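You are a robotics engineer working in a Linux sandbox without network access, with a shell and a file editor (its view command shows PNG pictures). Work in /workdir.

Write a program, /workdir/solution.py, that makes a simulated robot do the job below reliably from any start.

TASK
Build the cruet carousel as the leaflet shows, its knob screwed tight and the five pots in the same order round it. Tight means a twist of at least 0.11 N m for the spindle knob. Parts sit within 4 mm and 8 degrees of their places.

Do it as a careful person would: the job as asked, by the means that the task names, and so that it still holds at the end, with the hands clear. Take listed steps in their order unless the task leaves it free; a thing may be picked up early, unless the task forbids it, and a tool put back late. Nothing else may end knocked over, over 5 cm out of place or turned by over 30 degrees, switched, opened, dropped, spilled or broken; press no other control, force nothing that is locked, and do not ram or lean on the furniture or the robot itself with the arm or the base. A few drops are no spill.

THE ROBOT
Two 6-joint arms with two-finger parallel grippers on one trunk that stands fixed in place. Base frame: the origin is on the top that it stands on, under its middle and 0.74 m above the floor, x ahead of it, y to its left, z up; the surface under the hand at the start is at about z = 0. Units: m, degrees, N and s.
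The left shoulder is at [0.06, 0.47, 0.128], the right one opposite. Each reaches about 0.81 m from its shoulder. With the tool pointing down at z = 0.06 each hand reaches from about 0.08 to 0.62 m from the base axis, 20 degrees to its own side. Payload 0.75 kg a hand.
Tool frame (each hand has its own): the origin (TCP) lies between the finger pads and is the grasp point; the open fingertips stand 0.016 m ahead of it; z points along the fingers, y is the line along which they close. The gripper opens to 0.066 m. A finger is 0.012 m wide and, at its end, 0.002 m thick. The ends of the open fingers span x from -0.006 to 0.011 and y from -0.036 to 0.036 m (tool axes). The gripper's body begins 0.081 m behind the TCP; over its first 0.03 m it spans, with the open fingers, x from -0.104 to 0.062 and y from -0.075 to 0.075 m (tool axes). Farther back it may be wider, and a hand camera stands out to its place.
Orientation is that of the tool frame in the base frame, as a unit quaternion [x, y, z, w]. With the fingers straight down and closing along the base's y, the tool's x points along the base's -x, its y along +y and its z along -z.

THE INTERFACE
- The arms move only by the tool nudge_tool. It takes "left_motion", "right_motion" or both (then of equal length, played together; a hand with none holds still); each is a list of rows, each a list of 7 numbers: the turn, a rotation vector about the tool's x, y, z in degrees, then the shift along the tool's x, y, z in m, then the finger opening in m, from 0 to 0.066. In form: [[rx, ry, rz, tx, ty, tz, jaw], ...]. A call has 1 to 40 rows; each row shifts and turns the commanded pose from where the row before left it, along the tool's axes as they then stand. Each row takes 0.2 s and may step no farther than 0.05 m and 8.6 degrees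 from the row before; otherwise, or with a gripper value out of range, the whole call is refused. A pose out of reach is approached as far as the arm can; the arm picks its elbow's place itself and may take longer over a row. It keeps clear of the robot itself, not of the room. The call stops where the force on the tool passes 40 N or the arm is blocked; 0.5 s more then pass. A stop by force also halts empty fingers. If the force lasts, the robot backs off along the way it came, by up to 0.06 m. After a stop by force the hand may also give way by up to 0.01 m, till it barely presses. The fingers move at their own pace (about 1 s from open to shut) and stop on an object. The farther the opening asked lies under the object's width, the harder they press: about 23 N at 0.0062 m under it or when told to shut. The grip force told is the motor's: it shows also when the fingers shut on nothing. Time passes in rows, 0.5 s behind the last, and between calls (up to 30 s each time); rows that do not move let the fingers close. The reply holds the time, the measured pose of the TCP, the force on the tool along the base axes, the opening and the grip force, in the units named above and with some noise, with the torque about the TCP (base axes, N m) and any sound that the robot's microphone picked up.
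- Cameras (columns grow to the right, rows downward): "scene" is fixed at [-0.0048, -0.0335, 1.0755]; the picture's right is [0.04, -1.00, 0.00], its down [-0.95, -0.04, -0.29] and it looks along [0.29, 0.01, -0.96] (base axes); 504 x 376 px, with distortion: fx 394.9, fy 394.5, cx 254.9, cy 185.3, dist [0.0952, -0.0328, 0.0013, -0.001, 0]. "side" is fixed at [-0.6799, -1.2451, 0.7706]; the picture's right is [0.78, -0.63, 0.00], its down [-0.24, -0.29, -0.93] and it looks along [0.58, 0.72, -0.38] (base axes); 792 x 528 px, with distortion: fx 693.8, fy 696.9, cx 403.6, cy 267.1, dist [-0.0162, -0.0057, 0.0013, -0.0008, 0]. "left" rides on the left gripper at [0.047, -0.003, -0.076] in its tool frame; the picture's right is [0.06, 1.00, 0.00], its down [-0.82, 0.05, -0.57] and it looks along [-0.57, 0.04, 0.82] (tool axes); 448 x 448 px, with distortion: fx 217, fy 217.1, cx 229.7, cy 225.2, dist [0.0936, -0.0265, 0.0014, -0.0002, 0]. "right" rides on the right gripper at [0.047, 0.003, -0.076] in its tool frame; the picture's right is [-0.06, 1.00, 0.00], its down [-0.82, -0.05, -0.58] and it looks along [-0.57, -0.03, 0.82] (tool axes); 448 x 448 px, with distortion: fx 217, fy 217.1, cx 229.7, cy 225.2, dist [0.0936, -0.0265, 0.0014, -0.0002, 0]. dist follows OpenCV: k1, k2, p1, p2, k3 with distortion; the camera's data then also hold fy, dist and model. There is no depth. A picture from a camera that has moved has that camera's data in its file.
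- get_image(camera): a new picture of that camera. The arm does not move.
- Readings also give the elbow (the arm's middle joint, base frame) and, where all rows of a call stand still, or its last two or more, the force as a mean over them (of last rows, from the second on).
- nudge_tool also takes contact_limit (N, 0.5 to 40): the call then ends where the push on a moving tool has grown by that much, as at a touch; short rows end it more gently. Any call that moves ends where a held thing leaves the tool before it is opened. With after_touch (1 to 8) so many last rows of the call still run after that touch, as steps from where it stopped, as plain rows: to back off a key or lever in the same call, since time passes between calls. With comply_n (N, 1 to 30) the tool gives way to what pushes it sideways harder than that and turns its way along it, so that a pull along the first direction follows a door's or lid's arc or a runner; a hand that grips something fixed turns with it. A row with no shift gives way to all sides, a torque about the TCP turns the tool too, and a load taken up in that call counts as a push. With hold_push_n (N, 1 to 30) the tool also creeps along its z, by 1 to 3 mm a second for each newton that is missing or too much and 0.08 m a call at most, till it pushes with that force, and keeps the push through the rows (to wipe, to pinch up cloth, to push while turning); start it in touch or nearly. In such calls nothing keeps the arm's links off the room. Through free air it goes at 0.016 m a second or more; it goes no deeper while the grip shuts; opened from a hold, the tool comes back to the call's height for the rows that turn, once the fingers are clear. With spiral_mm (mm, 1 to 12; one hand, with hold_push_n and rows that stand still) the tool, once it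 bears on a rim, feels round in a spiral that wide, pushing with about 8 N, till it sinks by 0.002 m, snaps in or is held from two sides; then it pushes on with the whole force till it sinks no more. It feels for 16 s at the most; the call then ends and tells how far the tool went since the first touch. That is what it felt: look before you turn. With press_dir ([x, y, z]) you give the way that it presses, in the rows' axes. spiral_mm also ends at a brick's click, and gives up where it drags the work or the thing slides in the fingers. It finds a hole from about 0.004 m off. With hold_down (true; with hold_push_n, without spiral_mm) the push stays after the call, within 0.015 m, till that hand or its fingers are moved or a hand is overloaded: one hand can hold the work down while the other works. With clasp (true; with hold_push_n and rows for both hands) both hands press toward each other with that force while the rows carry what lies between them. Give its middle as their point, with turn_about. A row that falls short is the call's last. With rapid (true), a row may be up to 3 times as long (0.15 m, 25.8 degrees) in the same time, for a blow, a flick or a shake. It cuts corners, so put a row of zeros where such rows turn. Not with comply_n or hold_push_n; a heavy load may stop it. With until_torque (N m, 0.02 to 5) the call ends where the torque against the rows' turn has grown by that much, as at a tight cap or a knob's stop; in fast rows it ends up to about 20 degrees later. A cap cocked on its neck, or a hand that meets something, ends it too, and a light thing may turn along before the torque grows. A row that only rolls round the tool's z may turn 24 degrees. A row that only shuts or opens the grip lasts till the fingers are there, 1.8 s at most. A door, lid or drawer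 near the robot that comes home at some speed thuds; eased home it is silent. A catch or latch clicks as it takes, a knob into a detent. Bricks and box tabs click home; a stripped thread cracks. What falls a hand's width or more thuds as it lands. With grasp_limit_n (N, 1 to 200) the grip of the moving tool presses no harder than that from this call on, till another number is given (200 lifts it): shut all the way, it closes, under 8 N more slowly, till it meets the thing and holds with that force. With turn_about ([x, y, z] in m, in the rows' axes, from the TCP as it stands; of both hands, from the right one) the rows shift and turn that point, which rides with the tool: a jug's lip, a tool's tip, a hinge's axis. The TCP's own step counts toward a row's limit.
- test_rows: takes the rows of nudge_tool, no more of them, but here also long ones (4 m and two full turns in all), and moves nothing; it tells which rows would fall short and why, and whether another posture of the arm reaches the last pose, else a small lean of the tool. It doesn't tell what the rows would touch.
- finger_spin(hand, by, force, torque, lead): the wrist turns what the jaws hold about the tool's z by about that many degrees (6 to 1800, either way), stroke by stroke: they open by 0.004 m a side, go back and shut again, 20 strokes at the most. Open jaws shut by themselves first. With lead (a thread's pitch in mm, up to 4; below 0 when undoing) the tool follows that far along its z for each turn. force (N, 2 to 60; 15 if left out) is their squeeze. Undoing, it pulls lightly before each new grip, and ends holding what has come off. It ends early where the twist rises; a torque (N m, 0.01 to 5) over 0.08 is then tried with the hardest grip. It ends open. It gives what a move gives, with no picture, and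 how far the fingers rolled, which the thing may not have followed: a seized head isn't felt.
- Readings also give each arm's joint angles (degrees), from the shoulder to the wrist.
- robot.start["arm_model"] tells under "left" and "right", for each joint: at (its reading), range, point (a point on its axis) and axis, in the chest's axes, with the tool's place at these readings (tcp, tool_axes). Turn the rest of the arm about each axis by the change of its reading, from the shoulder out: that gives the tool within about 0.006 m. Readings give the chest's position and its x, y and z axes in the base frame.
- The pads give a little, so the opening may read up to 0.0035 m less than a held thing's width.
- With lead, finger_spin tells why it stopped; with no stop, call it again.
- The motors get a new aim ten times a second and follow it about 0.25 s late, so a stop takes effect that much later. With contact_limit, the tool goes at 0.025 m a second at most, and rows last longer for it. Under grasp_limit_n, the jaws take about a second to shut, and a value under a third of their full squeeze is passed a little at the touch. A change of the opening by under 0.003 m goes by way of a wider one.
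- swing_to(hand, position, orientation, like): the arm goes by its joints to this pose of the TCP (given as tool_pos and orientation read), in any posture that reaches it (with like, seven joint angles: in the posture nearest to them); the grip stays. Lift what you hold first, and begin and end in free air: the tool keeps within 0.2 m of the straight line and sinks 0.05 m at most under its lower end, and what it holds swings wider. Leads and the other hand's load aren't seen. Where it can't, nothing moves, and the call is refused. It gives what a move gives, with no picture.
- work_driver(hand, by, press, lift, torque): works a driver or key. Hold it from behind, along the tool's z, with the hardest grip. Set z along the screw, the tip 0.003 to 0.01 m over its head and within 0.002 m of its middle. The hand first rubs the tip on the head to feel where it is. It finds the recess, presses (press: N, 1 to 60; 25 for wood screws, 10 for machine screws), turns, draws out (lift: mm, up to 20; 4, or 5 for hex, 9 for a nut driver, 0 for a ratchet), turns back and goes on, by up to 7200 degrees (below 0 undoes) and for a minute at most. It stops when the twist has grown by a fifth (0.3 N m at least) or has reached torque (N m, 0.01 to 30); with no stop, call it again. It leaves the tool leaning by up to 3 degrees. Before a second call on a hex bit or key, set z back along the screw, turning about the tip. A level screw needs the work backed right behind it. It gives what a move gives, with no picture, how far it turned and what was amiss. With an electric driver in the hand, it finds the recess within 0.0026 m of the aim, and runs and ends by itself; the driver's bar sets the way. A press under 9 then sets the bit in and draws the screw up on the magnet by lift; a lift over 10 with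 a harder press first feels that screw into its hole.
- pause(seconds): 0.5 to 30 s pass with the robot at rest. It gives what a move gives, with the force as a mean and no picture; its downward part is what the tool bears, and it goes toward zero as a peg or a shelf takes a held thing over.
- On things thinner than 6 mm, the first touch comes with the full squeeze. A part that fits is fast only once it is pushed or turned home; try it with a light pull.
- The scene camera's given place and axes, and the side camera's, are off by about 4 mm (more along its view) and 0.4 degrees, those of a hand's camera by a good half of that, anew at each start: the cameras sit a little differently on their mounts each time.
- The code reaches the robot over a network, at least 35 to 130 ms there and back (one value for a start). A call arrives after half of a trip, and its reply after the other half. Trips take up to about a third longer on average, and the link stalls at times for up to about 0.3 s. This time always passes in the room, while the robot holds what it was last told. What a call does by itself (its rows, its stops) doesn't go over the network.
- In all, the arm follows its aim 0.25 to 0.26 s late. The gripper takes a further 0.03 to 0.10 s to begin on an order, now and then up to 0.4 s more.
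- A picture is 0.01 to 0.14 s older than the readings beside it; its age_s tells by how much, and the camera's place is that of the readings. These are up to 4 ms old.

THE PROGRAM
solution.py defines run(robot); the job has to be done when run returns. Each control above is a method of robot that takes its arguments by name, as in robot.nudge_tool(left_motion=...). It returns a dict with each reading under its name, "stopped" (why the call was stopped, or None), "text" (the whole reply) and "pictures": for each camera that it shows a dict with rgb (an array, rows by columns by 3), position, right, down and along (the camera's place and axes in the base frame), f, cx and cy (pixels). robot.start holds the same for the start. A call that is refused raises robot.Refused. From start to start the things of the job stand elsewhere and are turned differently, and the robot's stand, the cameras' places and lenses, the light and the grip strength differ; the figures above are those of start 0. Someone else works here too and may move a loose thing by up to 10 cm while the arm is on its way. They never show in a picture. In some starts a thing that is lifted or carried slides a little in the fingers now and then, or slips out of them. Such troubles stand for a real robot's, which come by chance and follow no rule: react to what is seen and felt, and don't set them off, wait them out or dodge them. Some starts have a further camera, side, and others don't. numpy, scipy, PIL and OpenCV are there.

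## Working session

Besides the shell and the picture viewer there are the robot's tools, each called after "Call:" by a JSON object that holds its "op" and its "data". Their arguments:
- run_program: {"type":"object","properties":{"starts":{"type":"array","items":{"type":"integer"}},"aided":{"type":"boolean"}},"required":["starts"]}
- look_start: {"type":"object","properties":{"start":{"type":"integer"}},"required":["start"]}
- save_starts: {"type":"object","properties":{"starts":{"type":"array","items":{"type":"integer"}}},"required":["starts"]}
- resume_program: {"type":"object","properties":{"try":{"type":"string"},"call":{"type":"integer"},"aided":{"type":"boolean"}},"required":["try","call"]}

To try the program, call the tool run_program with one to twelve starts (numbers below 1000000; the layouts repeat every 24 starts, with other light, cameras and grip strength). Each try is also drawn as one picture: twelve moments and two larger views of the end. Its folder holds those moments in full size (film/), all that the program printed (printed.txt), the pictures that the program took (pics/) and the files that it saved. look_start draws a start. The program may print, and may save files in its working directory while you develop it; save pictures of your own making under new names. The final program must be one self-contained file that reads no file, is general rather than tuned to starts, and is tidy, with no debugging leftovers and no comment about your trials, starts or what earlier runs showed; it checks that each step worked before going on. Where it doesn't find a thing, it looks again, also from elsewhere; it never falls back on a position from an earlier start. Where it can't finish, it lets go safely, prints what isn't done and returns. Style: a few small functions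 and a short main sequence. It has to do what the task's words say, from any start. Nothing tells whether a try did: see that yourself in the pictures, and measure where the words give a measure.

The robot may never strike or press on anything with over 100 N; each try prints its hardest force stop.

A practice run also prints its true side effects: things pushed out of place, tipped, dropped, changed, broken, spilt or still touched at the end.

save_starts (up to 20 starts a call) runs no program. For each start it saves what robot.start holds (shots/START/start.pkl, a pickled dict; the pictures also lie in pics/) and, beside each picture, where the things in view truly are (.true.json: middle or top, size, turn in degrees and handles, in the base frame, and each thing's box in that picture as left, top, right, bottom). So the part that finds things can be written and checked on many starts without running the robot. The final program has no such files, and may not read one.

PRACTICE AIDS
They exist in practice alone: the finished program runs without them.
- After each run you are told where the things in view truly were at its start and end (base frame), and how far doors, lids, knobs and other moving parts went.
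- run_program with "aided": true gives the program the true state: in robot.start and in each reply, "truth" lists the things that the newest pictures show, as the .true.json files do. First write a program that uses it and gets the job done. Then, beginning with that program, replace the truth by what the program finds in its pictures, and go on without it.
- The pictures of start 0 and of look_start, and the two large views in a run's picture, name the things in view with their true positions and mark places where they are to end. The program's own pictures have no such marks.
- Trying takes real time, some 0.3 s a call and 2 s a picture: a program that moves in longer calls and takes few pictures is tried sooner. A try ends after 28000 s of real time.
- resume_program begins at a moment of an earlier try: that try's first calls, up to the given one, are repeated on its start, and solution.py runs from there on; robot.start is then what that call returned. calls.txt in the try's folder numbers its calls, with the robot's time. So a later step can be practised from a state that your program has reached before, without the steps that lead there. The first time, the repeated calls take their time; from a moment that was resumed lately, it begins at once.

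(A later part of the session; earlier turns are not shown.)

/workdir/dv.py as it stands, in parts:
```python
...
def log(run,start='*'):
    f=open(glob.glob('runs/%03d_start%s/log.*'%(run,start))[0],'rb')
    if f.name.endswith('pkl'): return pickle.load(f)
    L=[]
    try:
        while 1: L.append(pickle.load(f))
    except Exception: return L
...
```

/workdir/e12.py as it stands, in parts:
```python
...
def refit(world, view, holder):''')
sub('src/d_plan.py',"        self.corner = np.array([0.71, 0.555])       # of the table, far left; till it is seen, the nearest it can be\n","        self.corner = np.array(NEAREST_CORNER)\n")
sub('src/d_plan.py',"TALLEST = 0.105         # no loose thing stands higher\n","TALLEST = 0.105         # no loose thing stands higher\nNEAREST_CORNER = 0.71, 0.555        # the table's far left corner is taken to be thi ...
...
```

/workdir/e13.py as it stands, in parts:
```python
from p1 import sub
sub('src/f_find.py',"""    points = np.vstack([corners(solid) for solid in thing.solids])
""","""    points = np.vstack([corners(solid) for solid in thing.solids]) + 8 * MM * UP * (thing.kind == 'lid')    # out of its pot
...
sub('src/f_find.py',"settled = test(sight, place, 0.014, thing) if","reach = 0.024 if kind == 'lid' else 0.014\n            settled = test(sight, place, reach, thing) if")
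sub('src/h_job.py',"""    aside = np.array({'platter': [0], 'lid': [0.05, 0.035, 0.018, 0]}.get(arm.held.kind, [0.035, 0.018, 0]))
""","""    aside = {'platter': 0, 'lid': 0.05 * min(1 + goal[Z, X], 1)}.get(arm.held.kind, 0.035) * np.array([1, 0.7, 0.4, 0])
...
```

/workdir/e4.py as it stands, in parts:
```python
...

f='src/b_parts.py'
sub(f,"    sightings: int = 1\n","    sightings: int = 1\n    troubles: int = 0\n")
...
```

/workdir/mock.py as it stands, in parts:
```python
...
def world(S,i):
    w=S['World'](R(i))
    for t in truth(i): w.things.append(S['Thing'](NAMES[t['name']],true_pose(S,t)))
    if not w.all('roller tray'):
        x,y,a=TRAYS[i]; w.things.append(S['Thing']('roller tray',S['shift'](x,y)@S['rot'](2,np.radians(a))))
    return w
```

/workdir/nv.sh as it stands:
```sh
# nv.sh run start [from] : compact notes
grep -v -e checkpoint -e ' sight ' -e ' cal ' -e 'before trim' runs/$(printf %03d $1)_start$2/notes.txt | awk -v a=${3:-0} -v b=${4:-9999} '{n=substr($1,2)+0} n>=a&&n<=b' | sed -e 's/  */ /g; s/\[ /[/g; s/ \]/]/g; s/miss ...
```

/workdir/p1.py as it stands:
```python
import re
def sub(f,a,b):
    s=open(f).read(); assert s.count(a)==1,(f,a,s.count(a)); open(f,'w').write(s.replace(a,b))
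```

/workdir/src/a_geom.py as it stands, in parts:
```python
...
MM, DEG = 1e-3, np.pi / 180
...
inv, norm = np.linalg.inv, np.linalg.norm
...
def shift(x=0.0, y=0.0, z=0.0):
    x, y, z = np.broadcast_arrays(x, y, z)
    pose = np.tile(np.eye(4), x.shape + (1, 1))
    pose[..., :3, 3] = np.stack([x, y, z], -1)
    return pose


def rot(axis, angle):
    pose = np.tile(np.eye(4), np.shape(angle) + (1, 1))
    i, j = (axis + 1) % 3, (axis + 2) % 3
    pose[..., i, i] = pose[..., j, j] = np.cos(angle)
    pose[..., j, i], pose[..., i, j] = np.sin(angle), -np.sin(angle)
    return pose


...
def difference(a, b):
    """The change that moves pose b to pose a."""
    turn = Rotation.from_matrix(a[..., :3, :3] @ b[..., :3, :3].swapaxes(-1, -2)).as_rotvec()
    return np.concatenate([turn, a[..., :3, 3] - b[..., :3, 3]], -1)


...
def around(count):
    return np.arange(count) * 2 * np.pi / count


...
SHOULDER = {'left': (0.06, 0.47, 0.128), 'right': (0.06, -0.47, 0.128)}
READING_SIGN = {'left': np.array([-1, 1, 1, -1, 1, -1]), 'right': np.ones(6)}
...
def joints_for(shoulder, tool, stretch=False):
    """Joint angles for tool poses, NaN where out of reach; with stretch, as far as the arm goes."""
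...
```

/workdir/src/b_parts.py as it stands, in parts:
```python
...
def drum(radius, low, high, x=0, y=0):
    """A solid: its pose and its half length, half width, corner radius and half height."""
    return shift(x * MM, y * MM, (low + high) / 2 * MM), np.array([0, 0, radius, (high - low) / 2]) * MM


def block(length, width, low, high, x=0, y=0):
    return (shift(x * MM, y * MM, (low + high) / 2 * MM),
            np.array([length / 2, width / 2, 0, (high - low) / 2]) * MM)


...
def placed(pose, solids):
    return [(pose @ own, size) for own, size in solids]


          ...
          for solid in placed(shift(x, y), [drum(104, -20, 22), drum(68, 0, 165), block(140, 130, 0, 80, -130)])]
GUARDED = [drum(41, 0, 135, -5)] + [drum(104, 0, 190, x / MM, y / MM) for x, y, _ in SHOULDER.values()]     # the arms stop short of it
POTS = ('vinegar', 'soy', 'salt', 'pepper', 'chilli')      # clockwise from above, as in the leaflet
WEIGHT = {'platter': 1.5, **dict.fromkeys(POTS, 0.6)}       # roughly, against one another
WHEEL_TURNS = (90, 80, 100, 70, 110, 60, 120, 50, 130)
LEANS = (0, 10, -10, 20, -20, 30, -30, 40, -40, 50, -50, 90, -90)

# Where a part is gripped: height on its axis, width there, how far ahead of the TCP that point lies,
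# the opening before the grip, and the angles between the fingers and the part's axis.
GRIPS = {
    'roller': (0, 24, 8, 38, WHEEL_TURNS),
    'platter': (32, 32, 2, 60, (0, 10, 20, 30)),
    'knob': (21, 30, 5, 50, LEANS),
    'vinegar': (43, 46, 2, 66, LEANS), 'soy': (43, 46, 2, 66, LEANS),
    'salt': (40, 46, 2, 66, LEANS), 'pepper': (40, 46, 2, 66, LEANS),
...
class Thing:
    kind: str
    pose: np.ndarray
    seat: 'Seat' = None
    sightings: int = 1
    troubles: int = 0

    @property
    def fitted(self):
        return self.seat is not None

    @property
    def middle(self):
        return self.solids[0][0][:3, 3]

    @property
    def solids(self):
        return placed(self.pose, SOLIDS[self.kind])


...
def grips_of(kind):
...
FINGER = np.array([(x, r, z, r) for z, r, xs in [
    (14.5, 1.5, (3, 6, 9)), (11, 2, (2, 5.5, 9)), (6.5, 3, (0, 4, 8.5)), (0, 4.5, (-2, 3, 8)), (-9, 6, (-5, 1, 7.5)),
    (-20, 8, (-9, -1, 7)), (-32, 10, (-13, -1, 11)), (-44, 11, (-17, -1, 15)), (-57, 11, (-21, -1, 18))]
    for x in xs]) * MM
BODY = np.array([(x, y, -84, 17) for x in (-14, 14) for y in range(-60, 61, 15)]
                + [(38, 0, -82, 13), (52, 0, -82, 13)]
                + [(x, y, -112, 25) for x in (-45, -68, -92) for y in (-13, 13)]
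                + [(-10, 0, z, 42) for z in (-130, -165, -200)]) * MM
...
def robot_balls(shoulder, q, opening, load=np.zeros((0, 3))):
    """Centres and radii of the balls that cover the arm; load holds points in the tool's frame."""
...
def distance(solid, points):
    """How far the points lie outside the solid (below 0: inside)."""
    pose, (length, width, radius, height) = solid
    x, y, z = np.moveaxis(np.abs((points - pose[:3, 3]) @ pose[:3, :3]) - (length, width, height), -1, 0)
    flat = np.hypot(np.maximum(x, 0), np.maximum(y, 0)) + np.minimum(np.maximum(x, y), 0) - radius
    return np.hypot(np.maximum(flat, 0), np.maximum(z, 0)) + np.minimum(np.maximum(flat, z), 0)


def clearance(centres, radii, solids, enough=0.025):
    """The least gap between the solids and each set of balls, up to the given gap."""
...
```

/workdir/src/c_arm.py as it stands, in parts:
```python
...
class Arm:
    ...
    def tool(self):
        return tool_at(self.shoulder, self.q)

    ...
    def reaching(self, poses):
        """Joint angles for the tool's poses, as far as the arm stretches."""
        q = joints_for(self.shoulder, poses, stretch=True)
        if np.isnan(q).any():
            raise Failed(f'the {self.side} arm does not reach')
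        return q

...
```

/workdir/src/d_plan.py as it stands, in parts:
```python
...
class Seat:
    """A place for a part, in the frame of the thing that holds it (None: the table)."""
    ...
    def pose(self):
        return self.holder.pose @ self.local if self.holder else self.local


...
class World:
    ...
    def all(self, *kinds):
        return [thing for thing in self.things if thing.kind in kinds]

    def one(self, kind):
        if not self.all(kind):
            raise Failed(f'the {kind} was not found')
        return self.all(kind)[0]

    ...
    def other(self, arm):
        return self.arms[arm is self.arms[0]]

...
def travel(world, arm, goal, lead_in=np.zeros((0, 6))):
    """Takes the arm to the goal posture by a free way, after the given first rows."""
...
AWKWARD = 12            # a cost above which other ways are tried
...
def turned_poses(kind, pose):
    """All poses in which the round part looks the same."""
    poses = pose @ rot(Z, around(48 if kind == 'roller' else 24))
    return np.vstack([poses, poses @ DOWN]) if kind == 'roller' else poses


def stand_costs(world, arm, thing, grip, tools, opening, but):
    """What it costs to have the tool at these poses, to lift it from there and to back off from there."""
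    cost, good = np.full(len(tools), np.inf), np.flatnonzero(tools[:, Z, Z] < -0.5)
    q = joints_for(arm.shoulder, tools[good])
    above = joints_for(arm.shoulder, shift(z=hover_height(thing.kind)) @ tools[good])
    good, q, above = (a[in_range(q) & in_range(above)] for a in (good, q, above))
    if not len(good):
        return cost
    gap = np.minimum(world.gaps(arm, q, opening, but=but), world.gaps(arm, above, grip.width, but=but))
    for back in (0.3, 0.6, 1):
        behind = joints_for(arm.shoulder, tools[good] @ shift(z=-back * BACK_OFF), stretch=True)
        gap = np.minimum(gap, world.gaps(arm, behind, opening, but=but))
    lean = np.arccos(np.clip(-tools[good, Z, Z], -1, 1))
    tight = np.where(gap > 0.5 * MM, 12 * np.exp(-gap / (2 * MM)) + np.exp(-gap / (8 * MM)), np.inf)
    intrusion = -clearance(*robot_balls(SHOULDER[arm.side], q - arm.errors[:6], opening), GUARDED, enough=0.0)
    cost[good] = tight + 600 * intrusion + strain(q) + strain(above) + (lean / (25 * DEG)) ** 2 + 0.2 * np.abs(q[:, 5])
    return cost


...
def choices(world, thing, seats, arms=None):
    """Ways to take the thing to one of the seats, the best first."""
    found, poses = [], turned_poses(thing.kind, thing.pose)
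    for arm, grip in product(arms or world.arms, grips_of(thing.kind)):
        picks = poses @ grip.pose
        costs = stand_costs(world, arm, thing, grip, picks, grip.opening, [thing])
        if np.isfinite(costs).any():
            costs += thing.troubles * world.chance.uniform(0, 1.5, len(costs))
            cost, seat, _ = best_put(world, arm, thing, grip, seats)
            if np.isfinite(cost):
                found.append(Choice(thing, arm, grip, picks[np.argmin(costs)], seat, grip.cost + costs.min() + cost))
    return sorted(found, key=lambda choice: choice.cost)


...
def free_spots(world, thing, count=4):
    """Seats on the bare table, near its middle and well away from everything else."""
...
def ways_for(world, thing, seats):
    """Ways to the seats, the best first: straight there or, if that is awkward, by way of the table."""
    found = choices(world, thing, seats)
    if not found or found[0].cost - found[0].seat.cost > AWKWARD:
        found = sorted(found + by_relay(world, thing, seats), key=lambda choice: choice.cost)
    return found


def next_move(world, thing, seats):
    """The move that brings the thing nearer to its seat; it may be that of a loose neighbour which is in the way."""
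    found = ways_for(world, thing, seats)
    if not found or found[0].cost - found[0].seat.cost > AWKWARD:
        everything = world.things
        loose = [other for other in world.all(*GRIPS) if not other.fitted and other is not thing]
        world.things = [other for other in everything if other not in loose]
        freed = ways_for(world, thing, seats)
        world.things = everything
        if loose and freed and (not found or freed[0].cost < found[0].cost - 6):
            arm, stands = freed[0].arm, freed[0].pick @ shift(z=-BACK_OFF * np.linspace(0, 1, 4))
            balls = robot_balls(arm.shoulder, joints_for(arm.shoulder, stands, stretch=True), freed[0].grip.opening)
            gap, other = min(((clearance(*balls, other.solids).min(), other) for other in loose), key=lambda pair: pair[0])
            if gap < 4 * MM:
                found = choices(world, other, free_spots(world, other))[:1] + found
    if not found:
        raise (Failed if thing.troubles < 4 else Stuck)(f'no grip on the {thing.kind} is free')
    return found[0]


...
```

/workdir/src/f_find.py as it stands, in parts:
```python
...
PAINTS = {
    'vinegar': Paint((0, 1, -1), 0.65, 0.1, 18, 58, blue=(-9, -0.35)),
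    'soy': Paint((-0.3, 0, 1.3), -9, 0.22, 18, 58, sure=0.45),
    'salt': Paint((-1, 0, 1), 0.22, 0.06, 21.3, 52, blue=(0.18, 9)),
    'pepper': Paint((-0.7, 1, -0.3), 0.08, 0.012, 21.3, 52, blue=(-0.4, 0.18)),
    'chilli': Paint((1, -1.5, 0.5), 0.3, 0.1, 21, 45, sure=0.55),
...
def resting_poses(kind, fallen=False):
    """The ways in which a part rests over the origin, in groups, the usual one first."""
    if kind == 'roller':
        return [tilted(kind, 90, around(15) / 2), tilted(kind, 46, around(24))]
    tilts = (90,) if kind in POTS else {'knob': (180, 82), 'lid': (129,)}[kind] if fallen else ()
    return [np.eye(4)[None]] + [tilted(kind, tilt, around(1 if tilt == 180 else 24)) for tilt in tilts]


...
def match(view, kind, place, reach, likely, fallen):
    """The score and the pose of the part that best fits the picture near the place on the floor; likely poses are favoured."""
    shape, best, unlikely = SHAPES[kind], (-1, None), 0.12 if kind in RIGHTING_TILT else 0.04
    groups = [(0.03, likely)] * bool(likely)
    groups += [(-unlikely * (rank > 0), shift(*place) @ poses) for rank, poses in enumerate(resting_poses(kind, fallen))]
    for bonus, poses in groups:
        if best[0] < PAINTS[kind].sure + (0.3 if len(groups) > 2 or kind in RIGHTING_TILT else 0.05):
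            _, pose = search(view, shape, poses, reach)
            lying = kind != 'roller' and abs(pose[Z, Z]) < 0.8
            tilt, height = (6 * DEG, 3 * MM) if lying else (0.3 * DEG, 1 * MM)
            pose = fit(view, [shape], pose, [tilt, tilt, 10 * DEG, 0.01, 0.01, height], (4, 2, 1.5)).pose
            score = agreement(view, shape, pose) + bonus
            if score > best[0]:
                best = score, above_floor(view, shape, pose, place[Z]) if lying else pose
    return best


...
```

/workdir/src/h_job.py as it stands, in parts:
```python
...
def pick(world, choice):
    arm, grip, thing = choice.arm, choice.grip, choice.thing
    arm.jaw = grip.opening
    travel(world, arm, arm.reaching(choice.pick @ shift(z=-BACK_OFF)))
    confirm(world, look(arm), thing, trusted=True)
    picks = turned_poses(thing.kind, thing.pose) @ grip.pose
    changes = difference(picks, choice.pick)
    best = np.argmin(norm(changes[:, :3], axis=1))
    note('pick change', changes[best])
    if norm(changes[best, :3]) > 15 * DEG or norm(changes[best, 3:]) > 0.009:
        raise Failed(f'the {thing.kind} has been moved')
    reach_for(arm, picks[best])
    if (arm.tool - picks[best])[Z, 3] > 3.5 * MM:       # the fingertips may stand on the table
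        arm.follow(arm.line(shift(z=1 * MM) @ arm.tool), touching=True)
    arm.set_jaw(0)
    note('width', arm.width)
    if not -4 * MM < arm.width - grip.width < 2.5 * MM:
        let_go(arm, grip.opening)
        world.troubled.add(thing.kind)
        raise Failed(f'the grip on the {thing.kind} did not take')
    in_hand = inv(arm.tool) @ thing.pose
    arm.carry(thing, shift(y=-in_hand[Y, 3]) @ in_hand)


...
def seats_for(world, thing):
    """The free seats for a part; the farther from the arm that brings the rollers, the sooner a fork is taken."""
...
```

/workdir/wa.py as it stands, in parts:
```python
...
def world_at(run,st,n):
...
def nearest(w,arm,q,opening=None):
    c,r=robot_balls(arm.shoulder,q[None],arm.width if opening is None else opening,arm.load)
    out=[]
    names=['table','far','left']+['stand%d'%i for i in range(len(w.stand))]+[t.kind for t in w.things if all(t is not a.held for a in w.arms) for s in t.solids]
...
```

```bash
cd /workdir && cat src/c_arm.py; cat final.py; cat build.sh; cat m9.py; cat src/x_log.py
```

```text
# ---------------------------------------------------------------- moving an arm

# A soft joint comes to rest beside its aim by a + b * lever + way * (c + d * |lever|) + e * lever degrees, where way
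# is the sign of its last motion and e stands for the load. These are first guesses; each move refines them.
LAG = np.array([[0, 0, -0.17, 0, 0], [0.45, 2.5, -0.42, -1.7, 0], [0.15, 0, -0.55, 0, 0],
                [0, 0, -0.18, 0, 0], [0.15, 0, -0.25, 0, 0], [0, 0, -0.25, 0, 0]]) * DEG
LAG_DOUBT = np.array([[0.05, 0, 0.08, 0, 0], [0.3, 1.2, 0.2, 0.8, 1.5], [0.3, 1.0, 0.2, 0.5, 1.5],
                      [0.1, 0.5, 0.1, 0, 1.5], [0.15, 1.0, 0.1, 0, 1.5], [0.1, 0, 0.1, 0, 0]]) * DEG
LAG_SCATTER = np.array([0.07, 0.2, 0.3, 0.15, 0.25, 0.2]) * DEG
# What the readings may be off by: six joint angles, the sag of shoulder and elbow, the camera's mount, the shoulder's place.
ERROR_DOUBT = np.r_[np.array([2.5] * 6 + [1.0] * 2 + [0.3] * 3) * DEG, np.array([2, 2, 2, 12, 9, 1.5]) * MM]
MISHAPS = 'out of reach', 'leant on something'
WIDE = 0.066
PARKED = np.array([0, -22, 75, 0, 105, 0]) * DEG


def lag_terms(q, way):
    lever = levers(q)
    return np.stack([np.ones_like(lever), lever, way, way * np.abs(lever), lever], -1)


def true_joints(q, errors):
    return q + errors[:6] + levers(q) * np.r_[0, errors[6:8], 0, 0, 0]


class Arm:
    """One arm, with what is known of its readings' errors and of its joints' friction."""

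    def __init__(self, robot, side):
        self.robot, self.side = robot, side
        self.errors, self.sightings = np.zeros(len(ERROR_DOUBT)), []
        self.lag, self.lag_doubt = LAG.copy(), LAG_DOUBT[:, None] ** 2 * np.eye(5)
        self.way, self.jaw = np.zeros(6), WIDE
        self.carry(None)
        self.take(robot.start)
        self.lose_aim()
        self.mount = inv(tool_at(SHOULDER[side], self.read)) @ camera_pose(robot.start['pictures'][side])

    def take(self, reply):
        """Notes the readings; the rounded joint angles are refined by the tool's position."""
        q = np.array(reply[self.side + '_joint angles'])[[0, 1, 3, 4, 5, 6]] * READING_SIGN[self.side] * DEG
        places = tool_at(SHOULDER[self.side], q + np.vstack([np.zeros(6), 1e-5 * np.eye(6)]))[:, :3, 3]
        slope = (places[1:] - places[0]).T / 1e-5
        miss = reply[self.side + '_tool_pos'] - places[0]
        self.read = q + slope.T @ np.linalg.solve(slope @ slope.T + 0.01 * np.eye(3), miss)
        self.width, self.reply = reply[self.side + '_grip_width'], reply

    @property
    def shoulder(self):
        return SHOULDER[self.side] + self.errors[14:]

    @property
    def q(self):
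        return true_joints(self.read, self.errors)

    @property
    def tool(self):
        return tool_at(self.shoulder, self.q)

    @property
    def load(self):
        """Points on the held part, in the tool's frame."""
        return apply(self.in_hand, surface_points(SOLIDS[self.held.kind])) if self.held else np.zeros((0, 3))

    def lose_aim(self):
        """After a stop the commanded pose is only roughly known."""
        self.aim, self.aim_known = self.read.copy(), False
        self.way, self.turned_at = np.zeros(6), self.read.copy()

    def expected_lag(self, q):
        return np.sum(self.lag * lag_terms(q, self.way), 1)

    def restore_aim(self):
        """In free air: commands the present pose anew, so that rows start from a known pose."""
        if not self.aim_known:
            self.lose_aim()
            self.aim = self.read - self.expected_lag(self.read)
            pose = tool_at(SHOULDER[self.side], self.aim)
            try:
                self.take(self.robot.swing_to(hand=self.side, position=pose[:3, 3].tolist(),
                                              orientation=Rotation.from_matrix(pose[:3, :3]).as_quat().tolist()))
                self.aim_known = True
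            except self.robot.Refused:      # too near the robot itself; the next move will try again
                self.lose_aim()

    def nudge(self, rows, **options):
        self.take(self.robot.nudge_tool(**{self.side + '_motion': np.asarray(rows).tolist()}, **options))
        return self.reply

    def aims_along(self, path):
        """The joint aims that carry the soft joints along the path. A joint that hardly moves keeps its present lag."""
        aims, farthest = [], self.read
        surplus = self.read - self.aim - self.expected_lag(self.read)
        for q in 2 * path - self.errors[:6] - true_joints(path - self.errors[:6], self.errors):
            turns = ((q - farthest) * self.way <= 0) & (np.abs(q - farthest) > LAG_SCATTER / 2)
            self.way = np.where(turns, np.sign(q - farthest), self.way)
            self.turned_at = np.where(turns, farthest, self.turned_at)
            farthest = np.where((q - farthest) * self.way > 0, q, farthest)
            surplus = np.where(turns, 0, surplus)
            aims.append(q - self.expected_lag(q) - surplus * np.exp(-np.abs(q - self.read) / (0.6 * DEG)))
        return aims

    def rows_through(self, aims):
        poses = [tool_at(self.shoulder, self.aim)]
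        for a, b in zip([self.aim] + aims, aims):
            change = difference(tool_at(self.shoulder, b), poses[-1])
            count = int(max(norm(change[:3]) / (8.2 * DEG), norm(change[3:]) / 0.047)) + 1
            poses += list(tool_at(self.shoulder, np.linspace(a, b, count + 1)[1:]))
        steps = inv(poses[:-1]) @ poses[1:]
        return np.c_[Rotation.from_matrix(steps[:, :3, :3]).as_rotvec(degrees=True), steps[:, :3, 3],
                     np.full(len(steps), self.jaw)]

    def relax(self):
        """Puts the aim in the middle of the joints' friction, so that the tool stays where it is when the wrist shakes it."""
        self.lose_aim()
        self.restore_aim()

    def follow(self, path, touching=False, **options):
        """Moves through the joint angles of the path, one row for each."""
        aims = self.aims_along(np.reshape(path, (-1, 6)))
        rows = self.rows_through(aims)
        for first in range(0, len(rows), 40):
            reply = self.nudge(rows[first:first + 40], **options)
            trouble = reply['stopped'] or ', '.join(words for words in MISHAPS if words in reply['text'])
            if trouble:
                self.lose_aim()
                raise Failed(f'the {self.side} arm did not move freely: {trouble}')
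        self.aim = aims[-1]
        if self.aim_known and not touching:
            self.learn_lag()

    def learn_lag(self):
        """One Kalman step for the lag of each joint that has run some way."""
        terms, misses = lag_terms(self.read, self.way), self.read - self.aim - self.expected_lag(self.read)
        plausible = np.all(np.abs(misses) < 12 * LAG_SCATTER)
        for j in np.flatnonzero(plausible & ((self.read - self.turned_at) * self.way > 0.7 * DEG)):
            doubt = self.lag_doubt[j] + np.diag(LAG_DOUBT[j] ** 2) / 200
            gain = doubt @ terms[j] / (terms[j] @ doubt @ terms[j] + LAG_SCATTER[j] ** 2)
            self.lag[j] += gain * misses[j]
            self.lag_doubt[j] = doubt - np.outer(gain, terms[j] @ doubt)

    def carry(self, thing, in_hand=None):
        """Notes a new load, or none; its share of the lag is learnt afresh."""
        self.held, self.in_hand = thing, in_hand
        self.lag[:, 4] = self.lag_doubt[:, 4] = self.lag_doubt[:, :, 4] = 0
        if thing:
            self.lag_doubt[:, 4, 4] = (LAG_DOUBT[:, 4] * WEIGHT.get(thing.kind, 0)) ** 2

    def set_jaw(self, opening):
        self.jaw = opening
        self.nudge([[0] * 6 + [opening]])

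    def roll(self, angle, step, **options):
        """Turns the wrist alone, in rows of at most the given step."""
        count = int(abs(angle) / step) + 1
        reply = self.nudge([[0, 0, angle / count / DEG, 0, 0, 0, self.jaw]] * count, **options)
        self.aim[5] += angle
        if reply['stopped']:
            self.lose_aim()
        return reply

    def press(self, force, **options):
        """Lets the tool creep straight down till it pushes with the force."""
        self.nudge([[0] * 6 + [self.jaw]] * 2, hold_push_n=force, press_dir=(-self.tool[Z, :3]).tolist(), **options)
        self.lose_aim()

    def line(self, goal, step=0.012):
        """Joint angles along the straight way from here to the goal pose, ending gently."""
        change = difference(goal, self.tool)
        count = int(max(norm(change[3:]), 0.1 * norm(change[:3])) / step) + 2
        share = 1 - np.linspace(1, 0, count + 1)[1:, None] ** 1.5
        return self.reaching(moved(self.tool, share * change))

    def reaching(self, poses):
        """Joint angles for the tool's poses, as far as the arm stretches."""
        q = joints_for(self.shoulder, poses, stretch=True)
        if np.isnan(q).any():
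            raise Failed(f'the {self.side} arm does not reach')
        return q

    def trim(self, goal, within):
        """Takes out what is left of the level offset from the goal, by the waist and the wrist alone."""
        light = np.eye(6)[[0, 3, 4]]
        for _ in range(3):
            miss = (goal - self.tool)[:2, 3]
            if norm(miss) < within:
                break
            slope = (tool_at(self.shoulder, self.q + 1e-5 * light) - self.tool)[:, :2, 3].T / 1e-5
            self.follow(self.q + 0.8 * np.linalg.pinv(slope) @ miss @ light, touching=True)
import glob, re, ast
s = ''.join(open(f).read() for f in sorted(glob.glob('src/[a-w]_*.py')))
s = ''.join(l for l in s.splitlines(True) if not re.match(r'\s*(note|checkpoint|probe)\(', l))
ast.parse(s); open('solution.py', 'w').write(s); print(len(s.splitlines()), 'lines')
cat src/[a-w]_*.py src/x_log.py "$@" > solution.py && python -c "import ast;ast.parse(open('solution.py').read())"
real_run, world_init = run, World.__init__
def spied_init(self, robot): world_init(self, robot); robot.world = self
World.__init__ = spied_init
def run(robot):
    try: real_run(Spy(robot))
    except Exception: traceback.print_exc()


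# ---- development only
import pickle, time, traceback
np.set_printoptions(precision=2, suppress=True, linewidth=200)
LOG = []
def note(*a):
    def f(x):
        if isinstance(x, np.ndarray) and x.shape == (6,): return str(x[:3] / DEG) + str(x[3:] / MM)
        return '%.4g' % x if isinstance(x, float) else str(x)
    print('#%d' % Spy.calls, *map(f, a), file=open('notes.txt', 'a'), flush=True)
class Spy:
    calls = 0
    def __init__(s, robot): s.robot, s.start, s.Refused, s.truth, s.world = robot, robot.start, robot.Refused, robot.start.get('truth'), None
    def __getattr__(s, name):
        def call(**kw):
            if Spy.calls > 1000: raise RuntimeError('call cap')
            r = getattr(s.robot, name)(**kw); Spy.calls += 1
            if 'truth' in r: s.truth = r['truth']
            e = dict(n=Spy.calls, name=name, kw=kw, r=r)
            if s.world:
                e['arms'] = {a.side: dict(read=a.read, aim=a.aim, way=a.way, known=a.aim_known, errors=a.errors.copy(), width=a.width, held=a.held and a.held.kind, in_hand=a.in_hand) for a in s.world.arms}
                e['things'] = [(t.kind, t.pose.copy(), t.fitted) for t in s.world.things]
            with open('log.seq', 'ab') as f: pickle.dump(e, f)
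            if r.get('stopped'): note('STOPPED', name, r['stopped'])
            return r
        return call
NAMES={'cruet stand base':'base','roller':'roller','cruet platter':'platter','soy cruet':'soy','vinegar cruet':'vinegar','salt shaker':'salt','pepper shaker':'pepper','chilli pot':'chilli','chilli pot lid':'lid','spindle knob':'knob','cruet carousel leaflet':'leaflet','roller tray':'roller tray','platter tray':'platter tray'}
def true_pose(t):
    k=NAMES[t['name']]; c=t['centre']; yaw=np.radians(t['yaw']); h=t['size'][2]
    if k=='roller': return shift(*c)@rot(2,yaw)@rot(1,np.pi/2)
    if k=='leaflet': return shift(c[0],c[1],0)@rot(2,yaw+np.pi/2)@shift(-0.0965,0,0)
    if 'tray' in k or k=='platter': yaw+=np.pi/2
    if t['tilt']>60: return shift(*c)@rot(2,yaw)@rot(0,np.pi/2)@shift(z=-h/2)
    T=shift(*c)@rot(2,yaw)@shift(z=-h/2)
    if k in('soy','vinegar'): T=T@shift(x=-0.001)
    return T
ARM_STATE = ('errors', 'sightings', 'lag', 'lag_doubt', 'way', 'jaw', 'in_hand', 'read', 'width', 'aim', 'aim_known', 'turned_at', 'mount')
def checkpoint(world, name):
    note('checkpoint', name, 'cpu %.0f' % time.process_time())
    index = lambda t: None if t is None else world.things.index(t)
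    pickle.dump(dict(n=Spy.calls, arms=[{k: getattr(a, k) for k in ARM_STATE} for a in world.arms], held=[index(a.held) for a in world.arms],
                     things=[(t.kind, t.pose, t.sightings, t.seat and (index(t.seat.holder), t.seat.local)) for t in world.things], chance=world.chance, troubled=world.troubled, corner=world.corner, screwed=world.screwed, tight=world.tight), open('ckpt_%s.pkl' % name, 'wb'))
def restored(robot, path):
    c = pickle.load(open(path, 'rb')); robot = robot and Spy(robot); Spy.calls = c['n']
    world = World.__new__(World); world.robot = robot; world.chance = c['chance']; world.corner = c['corner']; world.arms = []; world.missed = None; world.troubled = set(c.get('troubled', ())); world.screwed = c.get('screwed', 0.0); world.tight = c.get('tight', any(k == 'knob' and s for k, _, _, s in c['things']))
    if robot: robot.world = world
    world.things = [Thing(k, p, None, n) for k, p, n, _ in c['things']]
    for t, (_, _, _, s) in zip(world.things, c['things']): t.seat = s and Seat(world.things[s[0]], s[1])
    for side, state, held in zip(SHOULDER, c['arms'], c['held']):
        a = Arm.__new__(Arm); a.robot, a.side = robot, side; vars(a).update(state); a.reply = robot and robot.start; a.held = None if held is None else world.things[held]; world.arms.append(a)
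    return world
PROBE = False
def probe(arm, knob):
    if not PROBE: return
    view = look(arm); s, p = fit_near(view, SHAPES['knob'], (shift(*arm.tool[:2, 3], knob.seat.pose[2, 3] - 0.003))[None], 0.012, 1 * DEG)
    note('probe', s, 'in tool', (inv(arm.tool) @ p @ shift(z=0.021))[:3, 3] / MM, 'w', arm.width)
```

```bash
cd /workdir && cp -r src old/src_1440 && cat > e1.py <<'EOF'
from p1 import sub
sub('src/f_find.py', """    groups += [(-unlikely * (rank > 0), shift(*place) @ poses) for rank, poses in enumerate(resting_poses(kind, fallen))]
""", """    groups += [(-unlikely * (rank > 0), shift(*place) @ poses)
               for rank, poses in enumerate(resting_poses(kind, fallen and place[Z] < 0.08))]
""")
sub('src/b_parts.py', """GUARDED = [drum(41, 0, 135, -5)] + [drum(104, 0, 190, x / MM, y / MM) for x, y, _ in SHOULDER.values()]     # the arms stop short of it
""", """# The arms stop short of these by themselves.
GUARDED = [drum(43, 0, 135, -5)] + [solid for x, y, _ in SHOULDER.values()
                                    for solid in placed(shift(x, y), [drum(108, 0, 190), block(168, 158, 0, 94, -130)])]
""")
sub('src/b_parts.py', "50, -50, 90, -90)\n\n", "50, -50, 70, -70, 90, -90, 110, -110, 130, -130)\n\n")
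sub('src/b_parts.py', """    troubles: int = 0
""", """    troubles: int = 0
    tried: tuple = ()       # the tool's poses at the grips tried so far
""")
sub('src/d_plan.py', """            costs += thing.troubles * world.chance.uniform(0, 1.5, len(costs))
""", """            costs += thing.troubles * world.chance.uniform(0, 1.5, len(costs))
            for change in [difference(picks, tried) for tried in thing.tried]:
                costs += 3 * ((norm(change[:, :3], axis=1) < 17 * DEG) & (norm(change[:, 3:], axis=1) < 0.01))
""")
sub('src/h_job.py', """    arm.jaw = grip.opening
    travel(world, arm, arm.reaching(choice.pick""", """    arm.jaw, thing.tried = grip.opening, thing.tried + (choice.pick,)
    travel(world, arm, arm.reaching(choice.pick""")
sub('src/d_plan.py', """    found = ways_for(world, thing, seats)
    if not found or found[0].cost - found[0].seat.cost > AWKWARD:
        everything = world.things
        loose = [other for other in world.all(*GRIPS) if not other.fitted and other is not thing]
""", """    loose = [other for other in world.all(*GRIPS) if not other.fitted and other is not thing]
    hemmed = [other for other in loose if thing.kind == 'platter' and norm(other.middle[:2] - seats[0].pose[:2, 3]) < 0.137]
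    found = [choice for other in hemmed for choice in choices(world, other, free_spots(world, other))[:1]]
    found = found or ways_for(world, thing, seats)
    if not found or found[0].cost - found[0].seat.cost > AWKWARD:
        everything = world.things
""")
EOF
python e1.py && python undefined.py; sh build.sh m9.py; cat > t86.py <<'EOF'
from wa import *
import time
w=world_at(34,'196',344); t=w.one('salt')
t0=time.time()
try:
    seats=[Seat(w.one('platter'), rot(Z,a)@shift(0.075,0,0.006)) for a in around(5)[:1]]
    c=next_move(w,t,seats); print(c.thing.kind,c.arm.side,c.cost,np.arccos(-c.pick[Z,Z])/DEG,c.seat.pose[:3,3],time.time()-t0)
except Exception as e: print('X',e)
L=log(34,'208')
ns=[e['n'] for e in L if 'out of reach' in e['r']['text']]; print(ns)
w=world_at(34,'208',ns[0]); t=min(w.loose('roller'),key=lambda t:norm(t.pose[:2,3]-(0.004,0.334)))
for i in range(4):
    t0=time.time()
    c=next_move(w,t,seats_for(w,t)); print(c.thing.kind,c.arm.side,c.cost,c.grip.width,np.arccos(-c.pick[Z,Z])/DEG,c.pick[:3,X],c.pick[:3,Z],c.seat.pose[:3,3],time.time()-t0)
    t.tried+=(c.pick,); t.troubles+=1
print(w.arms[0].tool[:3,X],w.arms[0].tool[:3,Z])
EOF
python t86.py; grep -n "no grip" runs/034_start193/notes.txt
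```

```text
unused ['LOG', '_', 'fork', 'probe', 'restored', 'true_pose']
salt left 45.823697631393486 21.574383914635746 [0.19 0.03 0.02] 7.027141094207764
[131, 158, 167, 176, 185, 194, 200, 209, 218, 227, 236, 242]
roller left 12.024000569667537 0.024 20.013307977272245 [0.58 0.74 0.34] [ 0.21  0.27 -0.94] [0.4  0.08 0.03] 18.580095052719116
roller left 16.108160848025232 0.024 20.013307977272245 [0.58 0.74 0.34] [ 0.21  0.27 -0.94] [0.4  0.08 0.03] 19.2230966091156
roller left 16.178518121916518 0.024 40.01330797267826 [0.47 0.6  0.64] [ 0.4   0.51 -0.77] [0.4  0.08 0.03] 16.998472690582275
roller left 20.396770216578858 0.024 20.013307977272245 [0.58 0.74 0.34] [ 0.21  0.27 -0.94] [0.4  0.08 0.03] 16.638961791992188
[0.58 0.74 0.35] [ 0.21  0.28 -0.94]
113:#176 TROUBLE no grip on the roller is free
150:#215 TROUBLE no grip on the knob is free
153:#221 TROUBLE no grip on the knob is free
156:#224 TROUBLE no grip on the knob is free
```

```bash
cd /workdir && cat > t87.py <<'EOF'
from wa import *
import re
for run,st in ((34,'208'),(34,'189'),(33,'183'),(31,'159'),(32,'159')):
    try: L=log(run,st)
    except Exception as e: print(run,st,'none'); continue
    seen=0
    for e in L:
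        if 'out of reach' in e['r']['text'] and seen<3:
            seen+=1
            side='left' if 'left_motion' in e['kw'] else 'right'
            q=np.array(e['r'][side+'_joint angles'])[[0,1,3,4,5,6]]*READING_SIGN[side]*DEG
            c,r=robot_balls(SHOULDER[side],q[None],e['r'][side+'_grip_width'])
            print(st,e['n'],e['r'][side+'_tool_pos'],[(round((distance(s,c[0])-r)[11:].min()/MM,1),int((distance(s,c[0])-r)[11:].argmin())) for s in GUARDED],re.findall(r'arm can: ([^\n]*)',e['r']['text'])[0][:150])
print(len(FINGER),len(BODY))
EOF
python t87.py; sh nv.sh 34 208 225 300 | cut -c1-170 | head -60
```

```text
208 131 [-0.0563, 0.371, 0.0433] [(np.float64(213.7), 79), (np.float64(14.3), 73), (np.float64(-5.1), 29), (np.float64(616.5), 79), (np.float64(624.3), 79)] row 1 (row 1: the arm would meet the robot's body; short by 0.007 m and 0.0 degrees)
208 158 [-0.056, 0.3713, 0.0418] [(np.float64(214.7), 79), (np.float64(13.1), 73), (np.float64(-5.4), 50), (np.float64(617.5), 79), (np.float64(625.3), 79)] row 1 (row 1: the arm would meet the robot's body; short by 0.008 m and 0.0 degrees)
208 167 [-0.0567, 0.3716, 0.0421] [(np.float64(215.1), 79), (np.float64(14.2), 73), (np.float64(-5.6), 50), (np.float64(617.8), 79), (np.float64(625.3), 79)] row 1 (row 1: the arm would meet the robot's body; short by 0.008 m and 0.0 degrees)
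189 352 [0.0474, 0.3215, 0.0661] [(np.float64(162.7), 79), (np.float64(-0.7), 73), (np.float64(28.9), 47), (np.float64(569.3), 79), (np.float64(598.4), 79)] row 1 (row 1: the arm would meet the robot's body; short by 0.007 m and 0.0 degrees)
189 360 [0.0474, 0.3206, 0.0718] [(np.float64(167.6), 79), (np.float64(-3.5), 63), (np.float64(29.2), 47), (np.float64(573.6), 79), (np.float64(602.8), 79)] row 4 (row 4: the arm would meet the robot's body; short by 0.004 m and 1.0 degrees)
183 359 [0.0777, 0.3346, 0.0519] [(np.float64(149.8), 79), (np.float64(-1.0), 73), (np.float64(39.8), 50), (np.float64(546.7), 79), (np.float64(577.8), 79)] row 3 (row 3: the arm would meet the robot's body; short by 0.004 m and 0.0 degrees)
159 298 [0.0779, 0.336, 0.0489] [(np.float64(152.2), 78), (np.float64(-3.8), 73), (np.float64(40.0), 50), (np.float64(547.4), 79), (np.float64(578.9), 79)] row 3 (row 3: the arm would meet the robot's body; short by 0.005 m and 0.0 degrees)
159 307 [0.0778, 0.3347, 0.054] [(np.float64(149.6), 79), (np.float64(-1.3), 73), (np.float64(40.1), 50), (np.float64(546.3), 79), (np.float64(577.5), 79)] row 2 (row 2: the arm would meet the robot's body; short by 0.005 m and 0.0 degrees)
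32 159 none
27 29
#225 pick change [0.01 -0.01 0.27][-0.84 1.07 -0.24]
#227 TROUBLE the left arm did not move freely: out of reach
#232 choice roller left 13.12 0.024 20.29 False
#234 pick change [0. -0. 0.51][2.56 -1.73 -0.56]
#236 TROUBLE the left arm did not move freely: out of reach
#241 choice roller left 13.83 0.024 10.3 True
#242 TROUBLE the left arm did not move freely: out of reach
#247 choice roller left 13.06 0.024 21.32 True
#249 pick change [0.02 -0.01 0.35][-1.26 1.62 -0.32]
#251 pick error [-0.03 -0.17 -0.07][0.29 -1.02 1.75]
#252 width 0.0227
#254 held roller 0.4462 [0.24 5.72 -0.79][-1.53 -0.17 4.03]
#254 refit base 0.6928 332 [-0.48 -0.02 0.03][-0.99 0.09 0.67]
#256 hover error [0.07 -0.11 -0.37][-0.56 -0.22 -1.09]
#257 put error [-0.33 -0.43 0.31][0.75 -0.9 0.44]
#261 refit base 0.6324 555 [0.18 0.16 0.33][0.72 -0.61 0.33]
#261 seated roller 0.4994 [-3.66 -2.65 -0.07][0.84 -0.25 -0.31] 4.519
#264 refit base 0.6418 536 [-0.14 0.35 -0.8][1.53 0.29 0.11]
#264 seated roller 0.4744 [0.51 0.36 3.92][-0.11 -0.08 0.06] 3.971
#264 seated roller 0.4363 [1.01 -0.46 0.08][-0.87 -0.15 0.02] 1.114
#264 seated roller 0.6451 [0.06 -1.06 -2.02][0.1 -0.02 -0.05] 2.285
#264 seated roller 0.489 [-2.04 -1.29 -3.15][-0.33 0.01 -0.04] 3.967
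#264 seated roller 0.3913 [1.78 -0.82 0.01][0.44 0.1 -0.27] 1.957
#264 seated roller 0.4543 [-0.13 0.4 27.39][-1.82 0.05 0.01] 27.39
#266 refit base 0.6273 440 [0.46 -0. 0.26][-0.04 0.65 -0.08]
#266 seated roller 0.3888 [-0.84 2.09 31.64][-1.6 -0.45 0.06] 31.72
#266 TROUBLE the roller does not sit in its place
#269 refit base 0.649 567 [0.02 -0.22 0.24][-0.41 0.32 -0.08]
#269 choice roller left 5.32 0.024 7.498 True
#271 pick change [-0.01 0.16 -3.77][-0.52 0.37 0.05]
#273 pick error [-0. 0.05 -0.15][-0.3 -0.17 0.71]
#274 width 0.0229
#276 held roller 0.4697 [-0. 0.16 -0.55][0.46 -0.32 0.84]
#276 refit base 0.6689 453 [0.05 -0.15 0.13][-0.88 -0.61 -0.5]
#277 hover error [0.13 0.2 0.01][-0.67 -0.37 -1.64]
#278 put error [-0.47 -0.36 -0.26][-0.5 -0.54 0.05]
#282 refit base 0.5707 382 [-0.13 0.55 -0.38][0.9 0.49 -0.31]
#282 seated roller 0.4621 [0.45 -4.55 0.19][-0.02 0.53 0.11] 4.578
#285 refit platter 0.9325 622 [-0.04 0.09 -0.1][2.77 2.13 0.4]
#287 refit base 0.656 561 [-0.04 0.11 -0.23][0.73 -0.54 -0.12]
#287 seated roller 0.5247 [1.37 1.04 1.65][-0.17 -0.32 0.07] 2.381
#287 seated roller 0.405 [1.43 -0.58 2.72][-0.77 -0.34 0.15] 3.125
#287 seated roller 0.5864 [0.09 -2.42 -3.43][0.56 0.15 -0.01] 4.196
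#287 seated roller 0.5517 [-1.77 -1.18 -1.58][-0.46 0.04 0.02] 2.645
#287 seated roller 0.3858 [0.2 -0.06 2.78][-1.06 0.18 0.03] 2.791
#287 seated roller 0.388 [0.12 -0.41 25.97][-0.95 0.33 0.03] 25.98
#289 refit base 0.6242 447 [0.49 -0.09 0.21][0.17 0.29 -0.13]
#289 seated roller 0.4622 [0.28 -2.61 0.77][-0.43 0.02 0.15] 2.736
#291 refit platter 0.9176 631 [-0.36 0.26 -0.04][0.18 -0.51 0.67]
#291 choice platter right 1.495 0.032 10 True
#293 refit platter 0.9292 664 [0.36 0.07 -0.1][-0.06 -0.1 1.13]
#293 pick change [-0. 0. -0.1][-0.06 -0.1 0.]
#295 pick error [0.11 0.06 -0.06][-0.82 0.22 -0.22]
#296 width 0.031
#298 held platter 0.6178 518 [-0.73 0.36 -1.05][-0.33 0.94 0.96]
```

```bash
cd /workdir && cat > e1.py <<'EOF'
from p1 import sub
sub('src/d_plan.py', "costs += 3 * ((norm", "costs += 7 * ((norm")
sub('src/d_plan.py', "tight + 600 * intrusion + strain", "tight + 1300 * intrusion + strain")
EOF
python e1.py && sh build.sh m9.py && python t86.py; cat > t88.py <<'EOF'
from wa import *
import time
L=log(34,'193')
for l in open('runs/034_start193/notes.txt'):
    if 'choice platter' in l or 'TROUBLE' in l: print(l.strip())
n=[int(l.split()[0][1:]) for l in open('runs/034_start193/notes.txt') if 'choice platter' in l][0]
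w=world_at(34,'193',n); t=w.one('platter'); t0=time.time()
print([(o.kind,round(norm((o.middle-w.one('base').middle)[:2])/MM)) for o in w.loose(*PAINTS)])
c=next_move(w,t,seats_for(w,t)); print(c.thing.kind,c.arm.side,c.cost,c.seat.pose[:3,3],time.time()-t0)
EOF
python t88.py
```

```text
salt left 45.823697631393486 21.574383914635746 [0.19 0.03 0.02] 6.146095514297485
[131, 158, 167, 176, 185, 194, 200, 209, 218, 227, 236, 242]
roller left 20.225023607020496 0.024 20.013307977272245 [0.58 0.74 0.34] [ 0.21  0.27 -0.94] [0.4  0.08 0.03] 16.27505326271057
roller left 24.809864424535323 0.024 40.01330797267826 [0.47 0.6  0.64] [ 0.4   0.51 -0.77] [0.4  0.08 0.03] 17.144137859344482
roller left 29.479450868566065 0.024 20.013307977272245 [0.58 0.74 0.34] [ 0.21  0.27 -0.94] [0.4  0.08 0.03] 18.70380711555481
roller left 34.09227949519701 0.024 40.01330797267826 [0.47 0.6  0.64] [ 0.4   0.51 -0.77] [0.4  0.08 0.03] 17.804967641830444
[0.58 0.74 0.35] [ 0.21  0.28 -0.94]
#176 TROUBLE no grip on the roller is free
#200 choice platter right 0.1749 0.032 0 True
#215 TROUBLE no grip on the knob is free
#221 TROUBLE no grip on the knob is free
#224 TROUBLE no grip on the knob is free
[('lid', 327), ('pepper', 492), ('vinegar', 478), ('salt', 390), ('soy', 265), ('chilli', 357), ('knob', 124)]
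knob left 1.5658402758014434 [0.07 0.1  0.  ] 0.6810939311981201
```

```bash
cd /workdir && cat > t89.py <<'EOF'
from wa import *
L=log(34,'208')
for n in (131,251):
    w=world_at(34,'208',n); t=min(w.loose('roller'),key=lambda t:norm(t.pose[:2,3]-(0.004,0.334)))
    arm=w.arms[0]; print(n,t.pose[:3,3],t.pose[:3,Z],'tool',arm.tool[:3,3],arm.tool[:3,X],arm.tool[:3,Z],arm.errors[:6]/DEG, w.one('roller tray').pose[:2,3])
    for g in grips_of('roller'):
        picks=turned_poses('roller',t.pose)@g.pose
        cs=stand_costs(w,arm,t,g,picks,g.opening,[t])
        for i in np.argsort(cs)[:2]:
            if np.isfinite(cs[i]):
                q=joints_for(arm.shoulder,picks[i])
                intr=-clearance(*robot_balls(SHOULDER[arm.side], q[None] - arm.errors[:6], g.opening), GUARDED, enough=0.0)
                print(round(g.cost,1),g.width,round(cs[i],1),picks[i][:3,X],picks[i][:3,Z],intr/MM,nearest(w,arm,q,g.opening)[0][:3],q/DEG)
EOF
python t89.py
```

```text
131 [-0.04  0.37  0.01] [0.61 0.79 0.  ] tool [-0.05  0.36  0.04] [0.58 0.74 0.35] [ 0.21  0.28 -0.94] [-0.27 -0.11  0.12  3.49 -1.73 -0.45] [0.33 0.3 ]
0.5 0.024 27.0 [0.62 0.76 0.17] [ 0.01  0.22 -0.98] [13.76] [(np.float64(0.9), 'table', 11), (np.float64(7.0), 'roller', 44), (np.float64(8.0), 'stand6', 61)] [-125.87  -16.02  152.99   -8.72   53.7     8.54]
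0.5 0.024 28.5 [0.61 0.78 0.17] [ 0.11  0.14 -0.98] [19.14] [(np.float64(3.0), 'stand6', 64), (np.float64(3.5), 'table', 38), (np.float64(7.0), 'roller', 44)] [-134.36  -16.19  152.65   -1.39   53.5    -5.51]
1.0 0.024 18.3 [0.58 0.74 0.34] [ 0.21  0.27 -0.94] [11.72] [(np.float64(3.8), 'table', 38), (np.float64(7.0), 'roller', 17), (np.float64(9.3), 'stand6', 74)] [-133.32   -7.54  146.95   -2.11   60.54   -4.02]
1.0 0.024 21.6 [0.61 0.71 0.34] [ 0.11  0.35 -0.93] [10.14] [(np.float64(1.1), 'table', 11), (np.float64(7.0), 'roller', 17), (np.float64(14.7), 'stand6', 40)] [-126.55   -7.35  147.23   -7.54   60.66    7.59]
1.5 0.024 18.5 [0.53 0.68 0.5 ] [ 0.31  0.39 -0.87] [11.59] [(np.float64(4.2), 'table', 38), (np.float64(7.0), 'roller', 17), (np.float64(14.4), 'stand6', 40)] [-132.61    0.85  141.47   -2.53   67.63   -3.09]
1.5 0.024 21.2 [0.58 0.64 0.5 ] [ 0.22  0.46 -0.86] [10.42] [(np.float64(1.6), 'table', 11), (np.float64(7.0), 'roller', 17), (np.float64(14.3), 'stand6', 40)] [-127.21    1.03  141.71   -6.63   67.7     6.91]
2.0 0.024 19.0 [0.47 0.6  0.64] [ 0.4   0.51 -0.77] [11.43] [(np.float64(4.9), 'table', 38), (np.float64(7.0), 'roller', 15), (np.float64(14.2), 'stand6', 40)] [-132.12    8.99  136.26   -2.79   74.7    -2.47]
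2.0 0.024 20.7 [0.54 0.55 0.64] [ 0.32  0.57 -0.76] [10.3] [(np.float64(2.3), 'table', 11), (np.float64(7.0), 'roller', 42), (np.float64(14.2), 'stand6', 40)] [-127.86    9.15  136.46   -5.9    74.73    6.45]
2.0 0.011 42.3 [-0.56  0.43  0.71] [-0.56  0.43 -0.71] [29.57] [(np.float64(0.5), 'roller', 12), (np.float64(5.5), 'roller', 42), (np.float64(10.1), 'table', 89)] [-83.32  -0.21 152.75 -33.27  66.52 -20.98]
2.0 0.011 43.8 [ 0.48 -0.37 -0.79] [-0.63  0.49 -0.61] [27.54] [(np.float64(0.5), 'roller', 12), (np.float64(5.5), 'roller', 14), (np.float64(9.8), 'table', 13)] [-81.     4.41 151.45 -34.85  71.43 162.85]
251 [-0.04  0.37  0.01] [0.62 0.78 0.  ] tool [-0.05  0.36  0.04] [0.62 0.71 0.34] [ 0.12  0.35 -0.93] [-0.27 -0.11  0.12  3.49 -1.73 -0.45] [0.33 0.3 ]
0.5 0.024 27.4 [0.63 0.76 0.17] [ 0.01  0.22 -0.98] [14.19] [(np.float64(0.9), 'table', 11), (np.float64(7.0), 'roller', 17), (np.float64(7.4), 'stand6', 61)] [-126.19  -15.98  152.94   -8.65   53.76    8.78]
0.5 0.024 30.4 [0.61 0.77 0.17] [ 0.11  0.14 -0.98] [19.81] [(np.float64(2.4), 'stand6', 64), (np.float64(3.5), 'table', 11), (np.float64(7.0), 'roller', 44)] [-134.67  -16.18  152.63   -1.33   53.54   -5.25]
1.0 0.024 19.2 [0.59 0.73 0.34] [ 0.21  0.27 -0.94] [12.46] [(np.float64(3.8), 'table', 11), (np.float64(7.0), 'roller', 17), (np.float64(8.7), 'stand6', 74)] [-133.67   -7.52  146.93   -2.02   60.58   -3.84]
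1.0 0.024 22.2 [0.62 0.71 0.34] [ 0.12  0.34 -0.93] [10.76] [(np.float64(1.2), 'table', 11), (np.float64(7.0), 'roller', 17), (np.float64(14.1), 'stand6', 40)] [-126.91   -7.32  147.19   -7.44   60.71    7.76]
1.5 0.024 19.3 [0.54 0.68 0.5 ] [ 0.31  0.39 -0.87] [12.2] [(np.float64(4.3), 'table', 11), (np.float64(7.0), 'roller', 44), (np.float64(13.8), 'stand6', 74)] [-133.      0.87  141.45   -2.42   67.67   -2.95]
1.5 0.024 21.9 [0.59 0.64 0.5 ] [ 0.22  0.46 -0.86] [11.04] [(np.float64(1.7), 'table', 11), (np.float64(7.0), 'roller', 44), (np.float64(13.8), 'stand6', 40)] [-127.6     1.06  141.67   -6.51   67.75    7.05]
2.0 0.024 19.8 [0.48 0.6  0.64] [ 0.4   0.5  -0.77] [12.05] [(np.float64(5.0), 'table', 11), (np.float64(7.0), 'roller', 42), (np.float64(13.6), 'stand6', 40)] [-132.53    9.01  136.24   -2.66   74.74   -2.36]
2.0 0.024 21.4 [0.54 0.55 0.64] [ 0.32  0.57 -0.76] [10.92] [(np.float64(2.3), 'table', 11), (np.float64(7.0), 'roller', 42), (np.float64(13.7), 'stand6', 40)] [-128.28    9.18  136.42   -5.78   74.78    6.56]
2.0 0.011 41.6 [-0.55  0.44  0.71] [-0.55  0.44 -0.71] [29.04] [(np.float64(0.5), 'roller', 39), (np.float64(5.5), 'roller', 39), (np.float64(10.1), 'table', 89)] [-83.76  -0.12 152.6  -33.13  66.62 -20.98]
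2.0 0.011 43.1 [ 0.48 -0.38 -0.79] [-0.62  0.49 -0.61] [26.99] [(np.float64(0.5), 'roller', 39), (np.float64(5.5), 'roller', 14), (np.float64(9.9), 'table', 13)] [-81.46   4.49 151.29 -34.71  71.53 162.83]
```

```bash
cd /workdir && cat > e1.py <<'EOF'
from p1 import sub
sub('src/d_plan.py', "costs += 7 * ((norm(change[:, :3], axis=1) < 17 * DEG) & (norm(change[:, 3:], axis=1) < 0.01))", "costs += 7 * np.exp(-norm(change / np.repeat([9 * DEG, 0.015], 3), axis=1))")
sub('src/b_parts.py', "block(168, 158, 0, 94, -130)", "block(158, 148, 0, 89, -130)")
EOF
python e1.py && sh build.sh m9.py && python t86.py
```

```text
salt left 45.823697631393486 21.574383914635746 [0.19 0.03 0.02] 6.321119546890259
[131, 158, 167, 176, 185, 194, 200, 209, 218, 227, 236, 242]
roller left 13.725023607020491 0.024 20.013307977272245 [0.58 0.74 0.34] [ 0.21  0.27 -0.94] [0.4  0.08 0.03] 16.720834016799927
roller left 17.53341529732614 0.024 30.013307974274113 [0.53 0.68 0.5 ] [ 0.31  0.39 -0.87] [0.4  0.08 0.03] 16.940810918807983
roller left 20.725501176946324 0.024 40.01330797267826 [0.47 0.6  0.64] [ 0.4   0.51 -0.77] [0.4  0.08 0.03] 17.184564113616943
roller left 23.773111609241155 0.024 21.318293509987253 [0.61 0.71 0.34] [ 0.11  0.35 -0.93] [0.4  0.08 0.03] 16.218626260757446
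[0.58 0.74 0.35] [ 0.21  0.28 -0.94]
```

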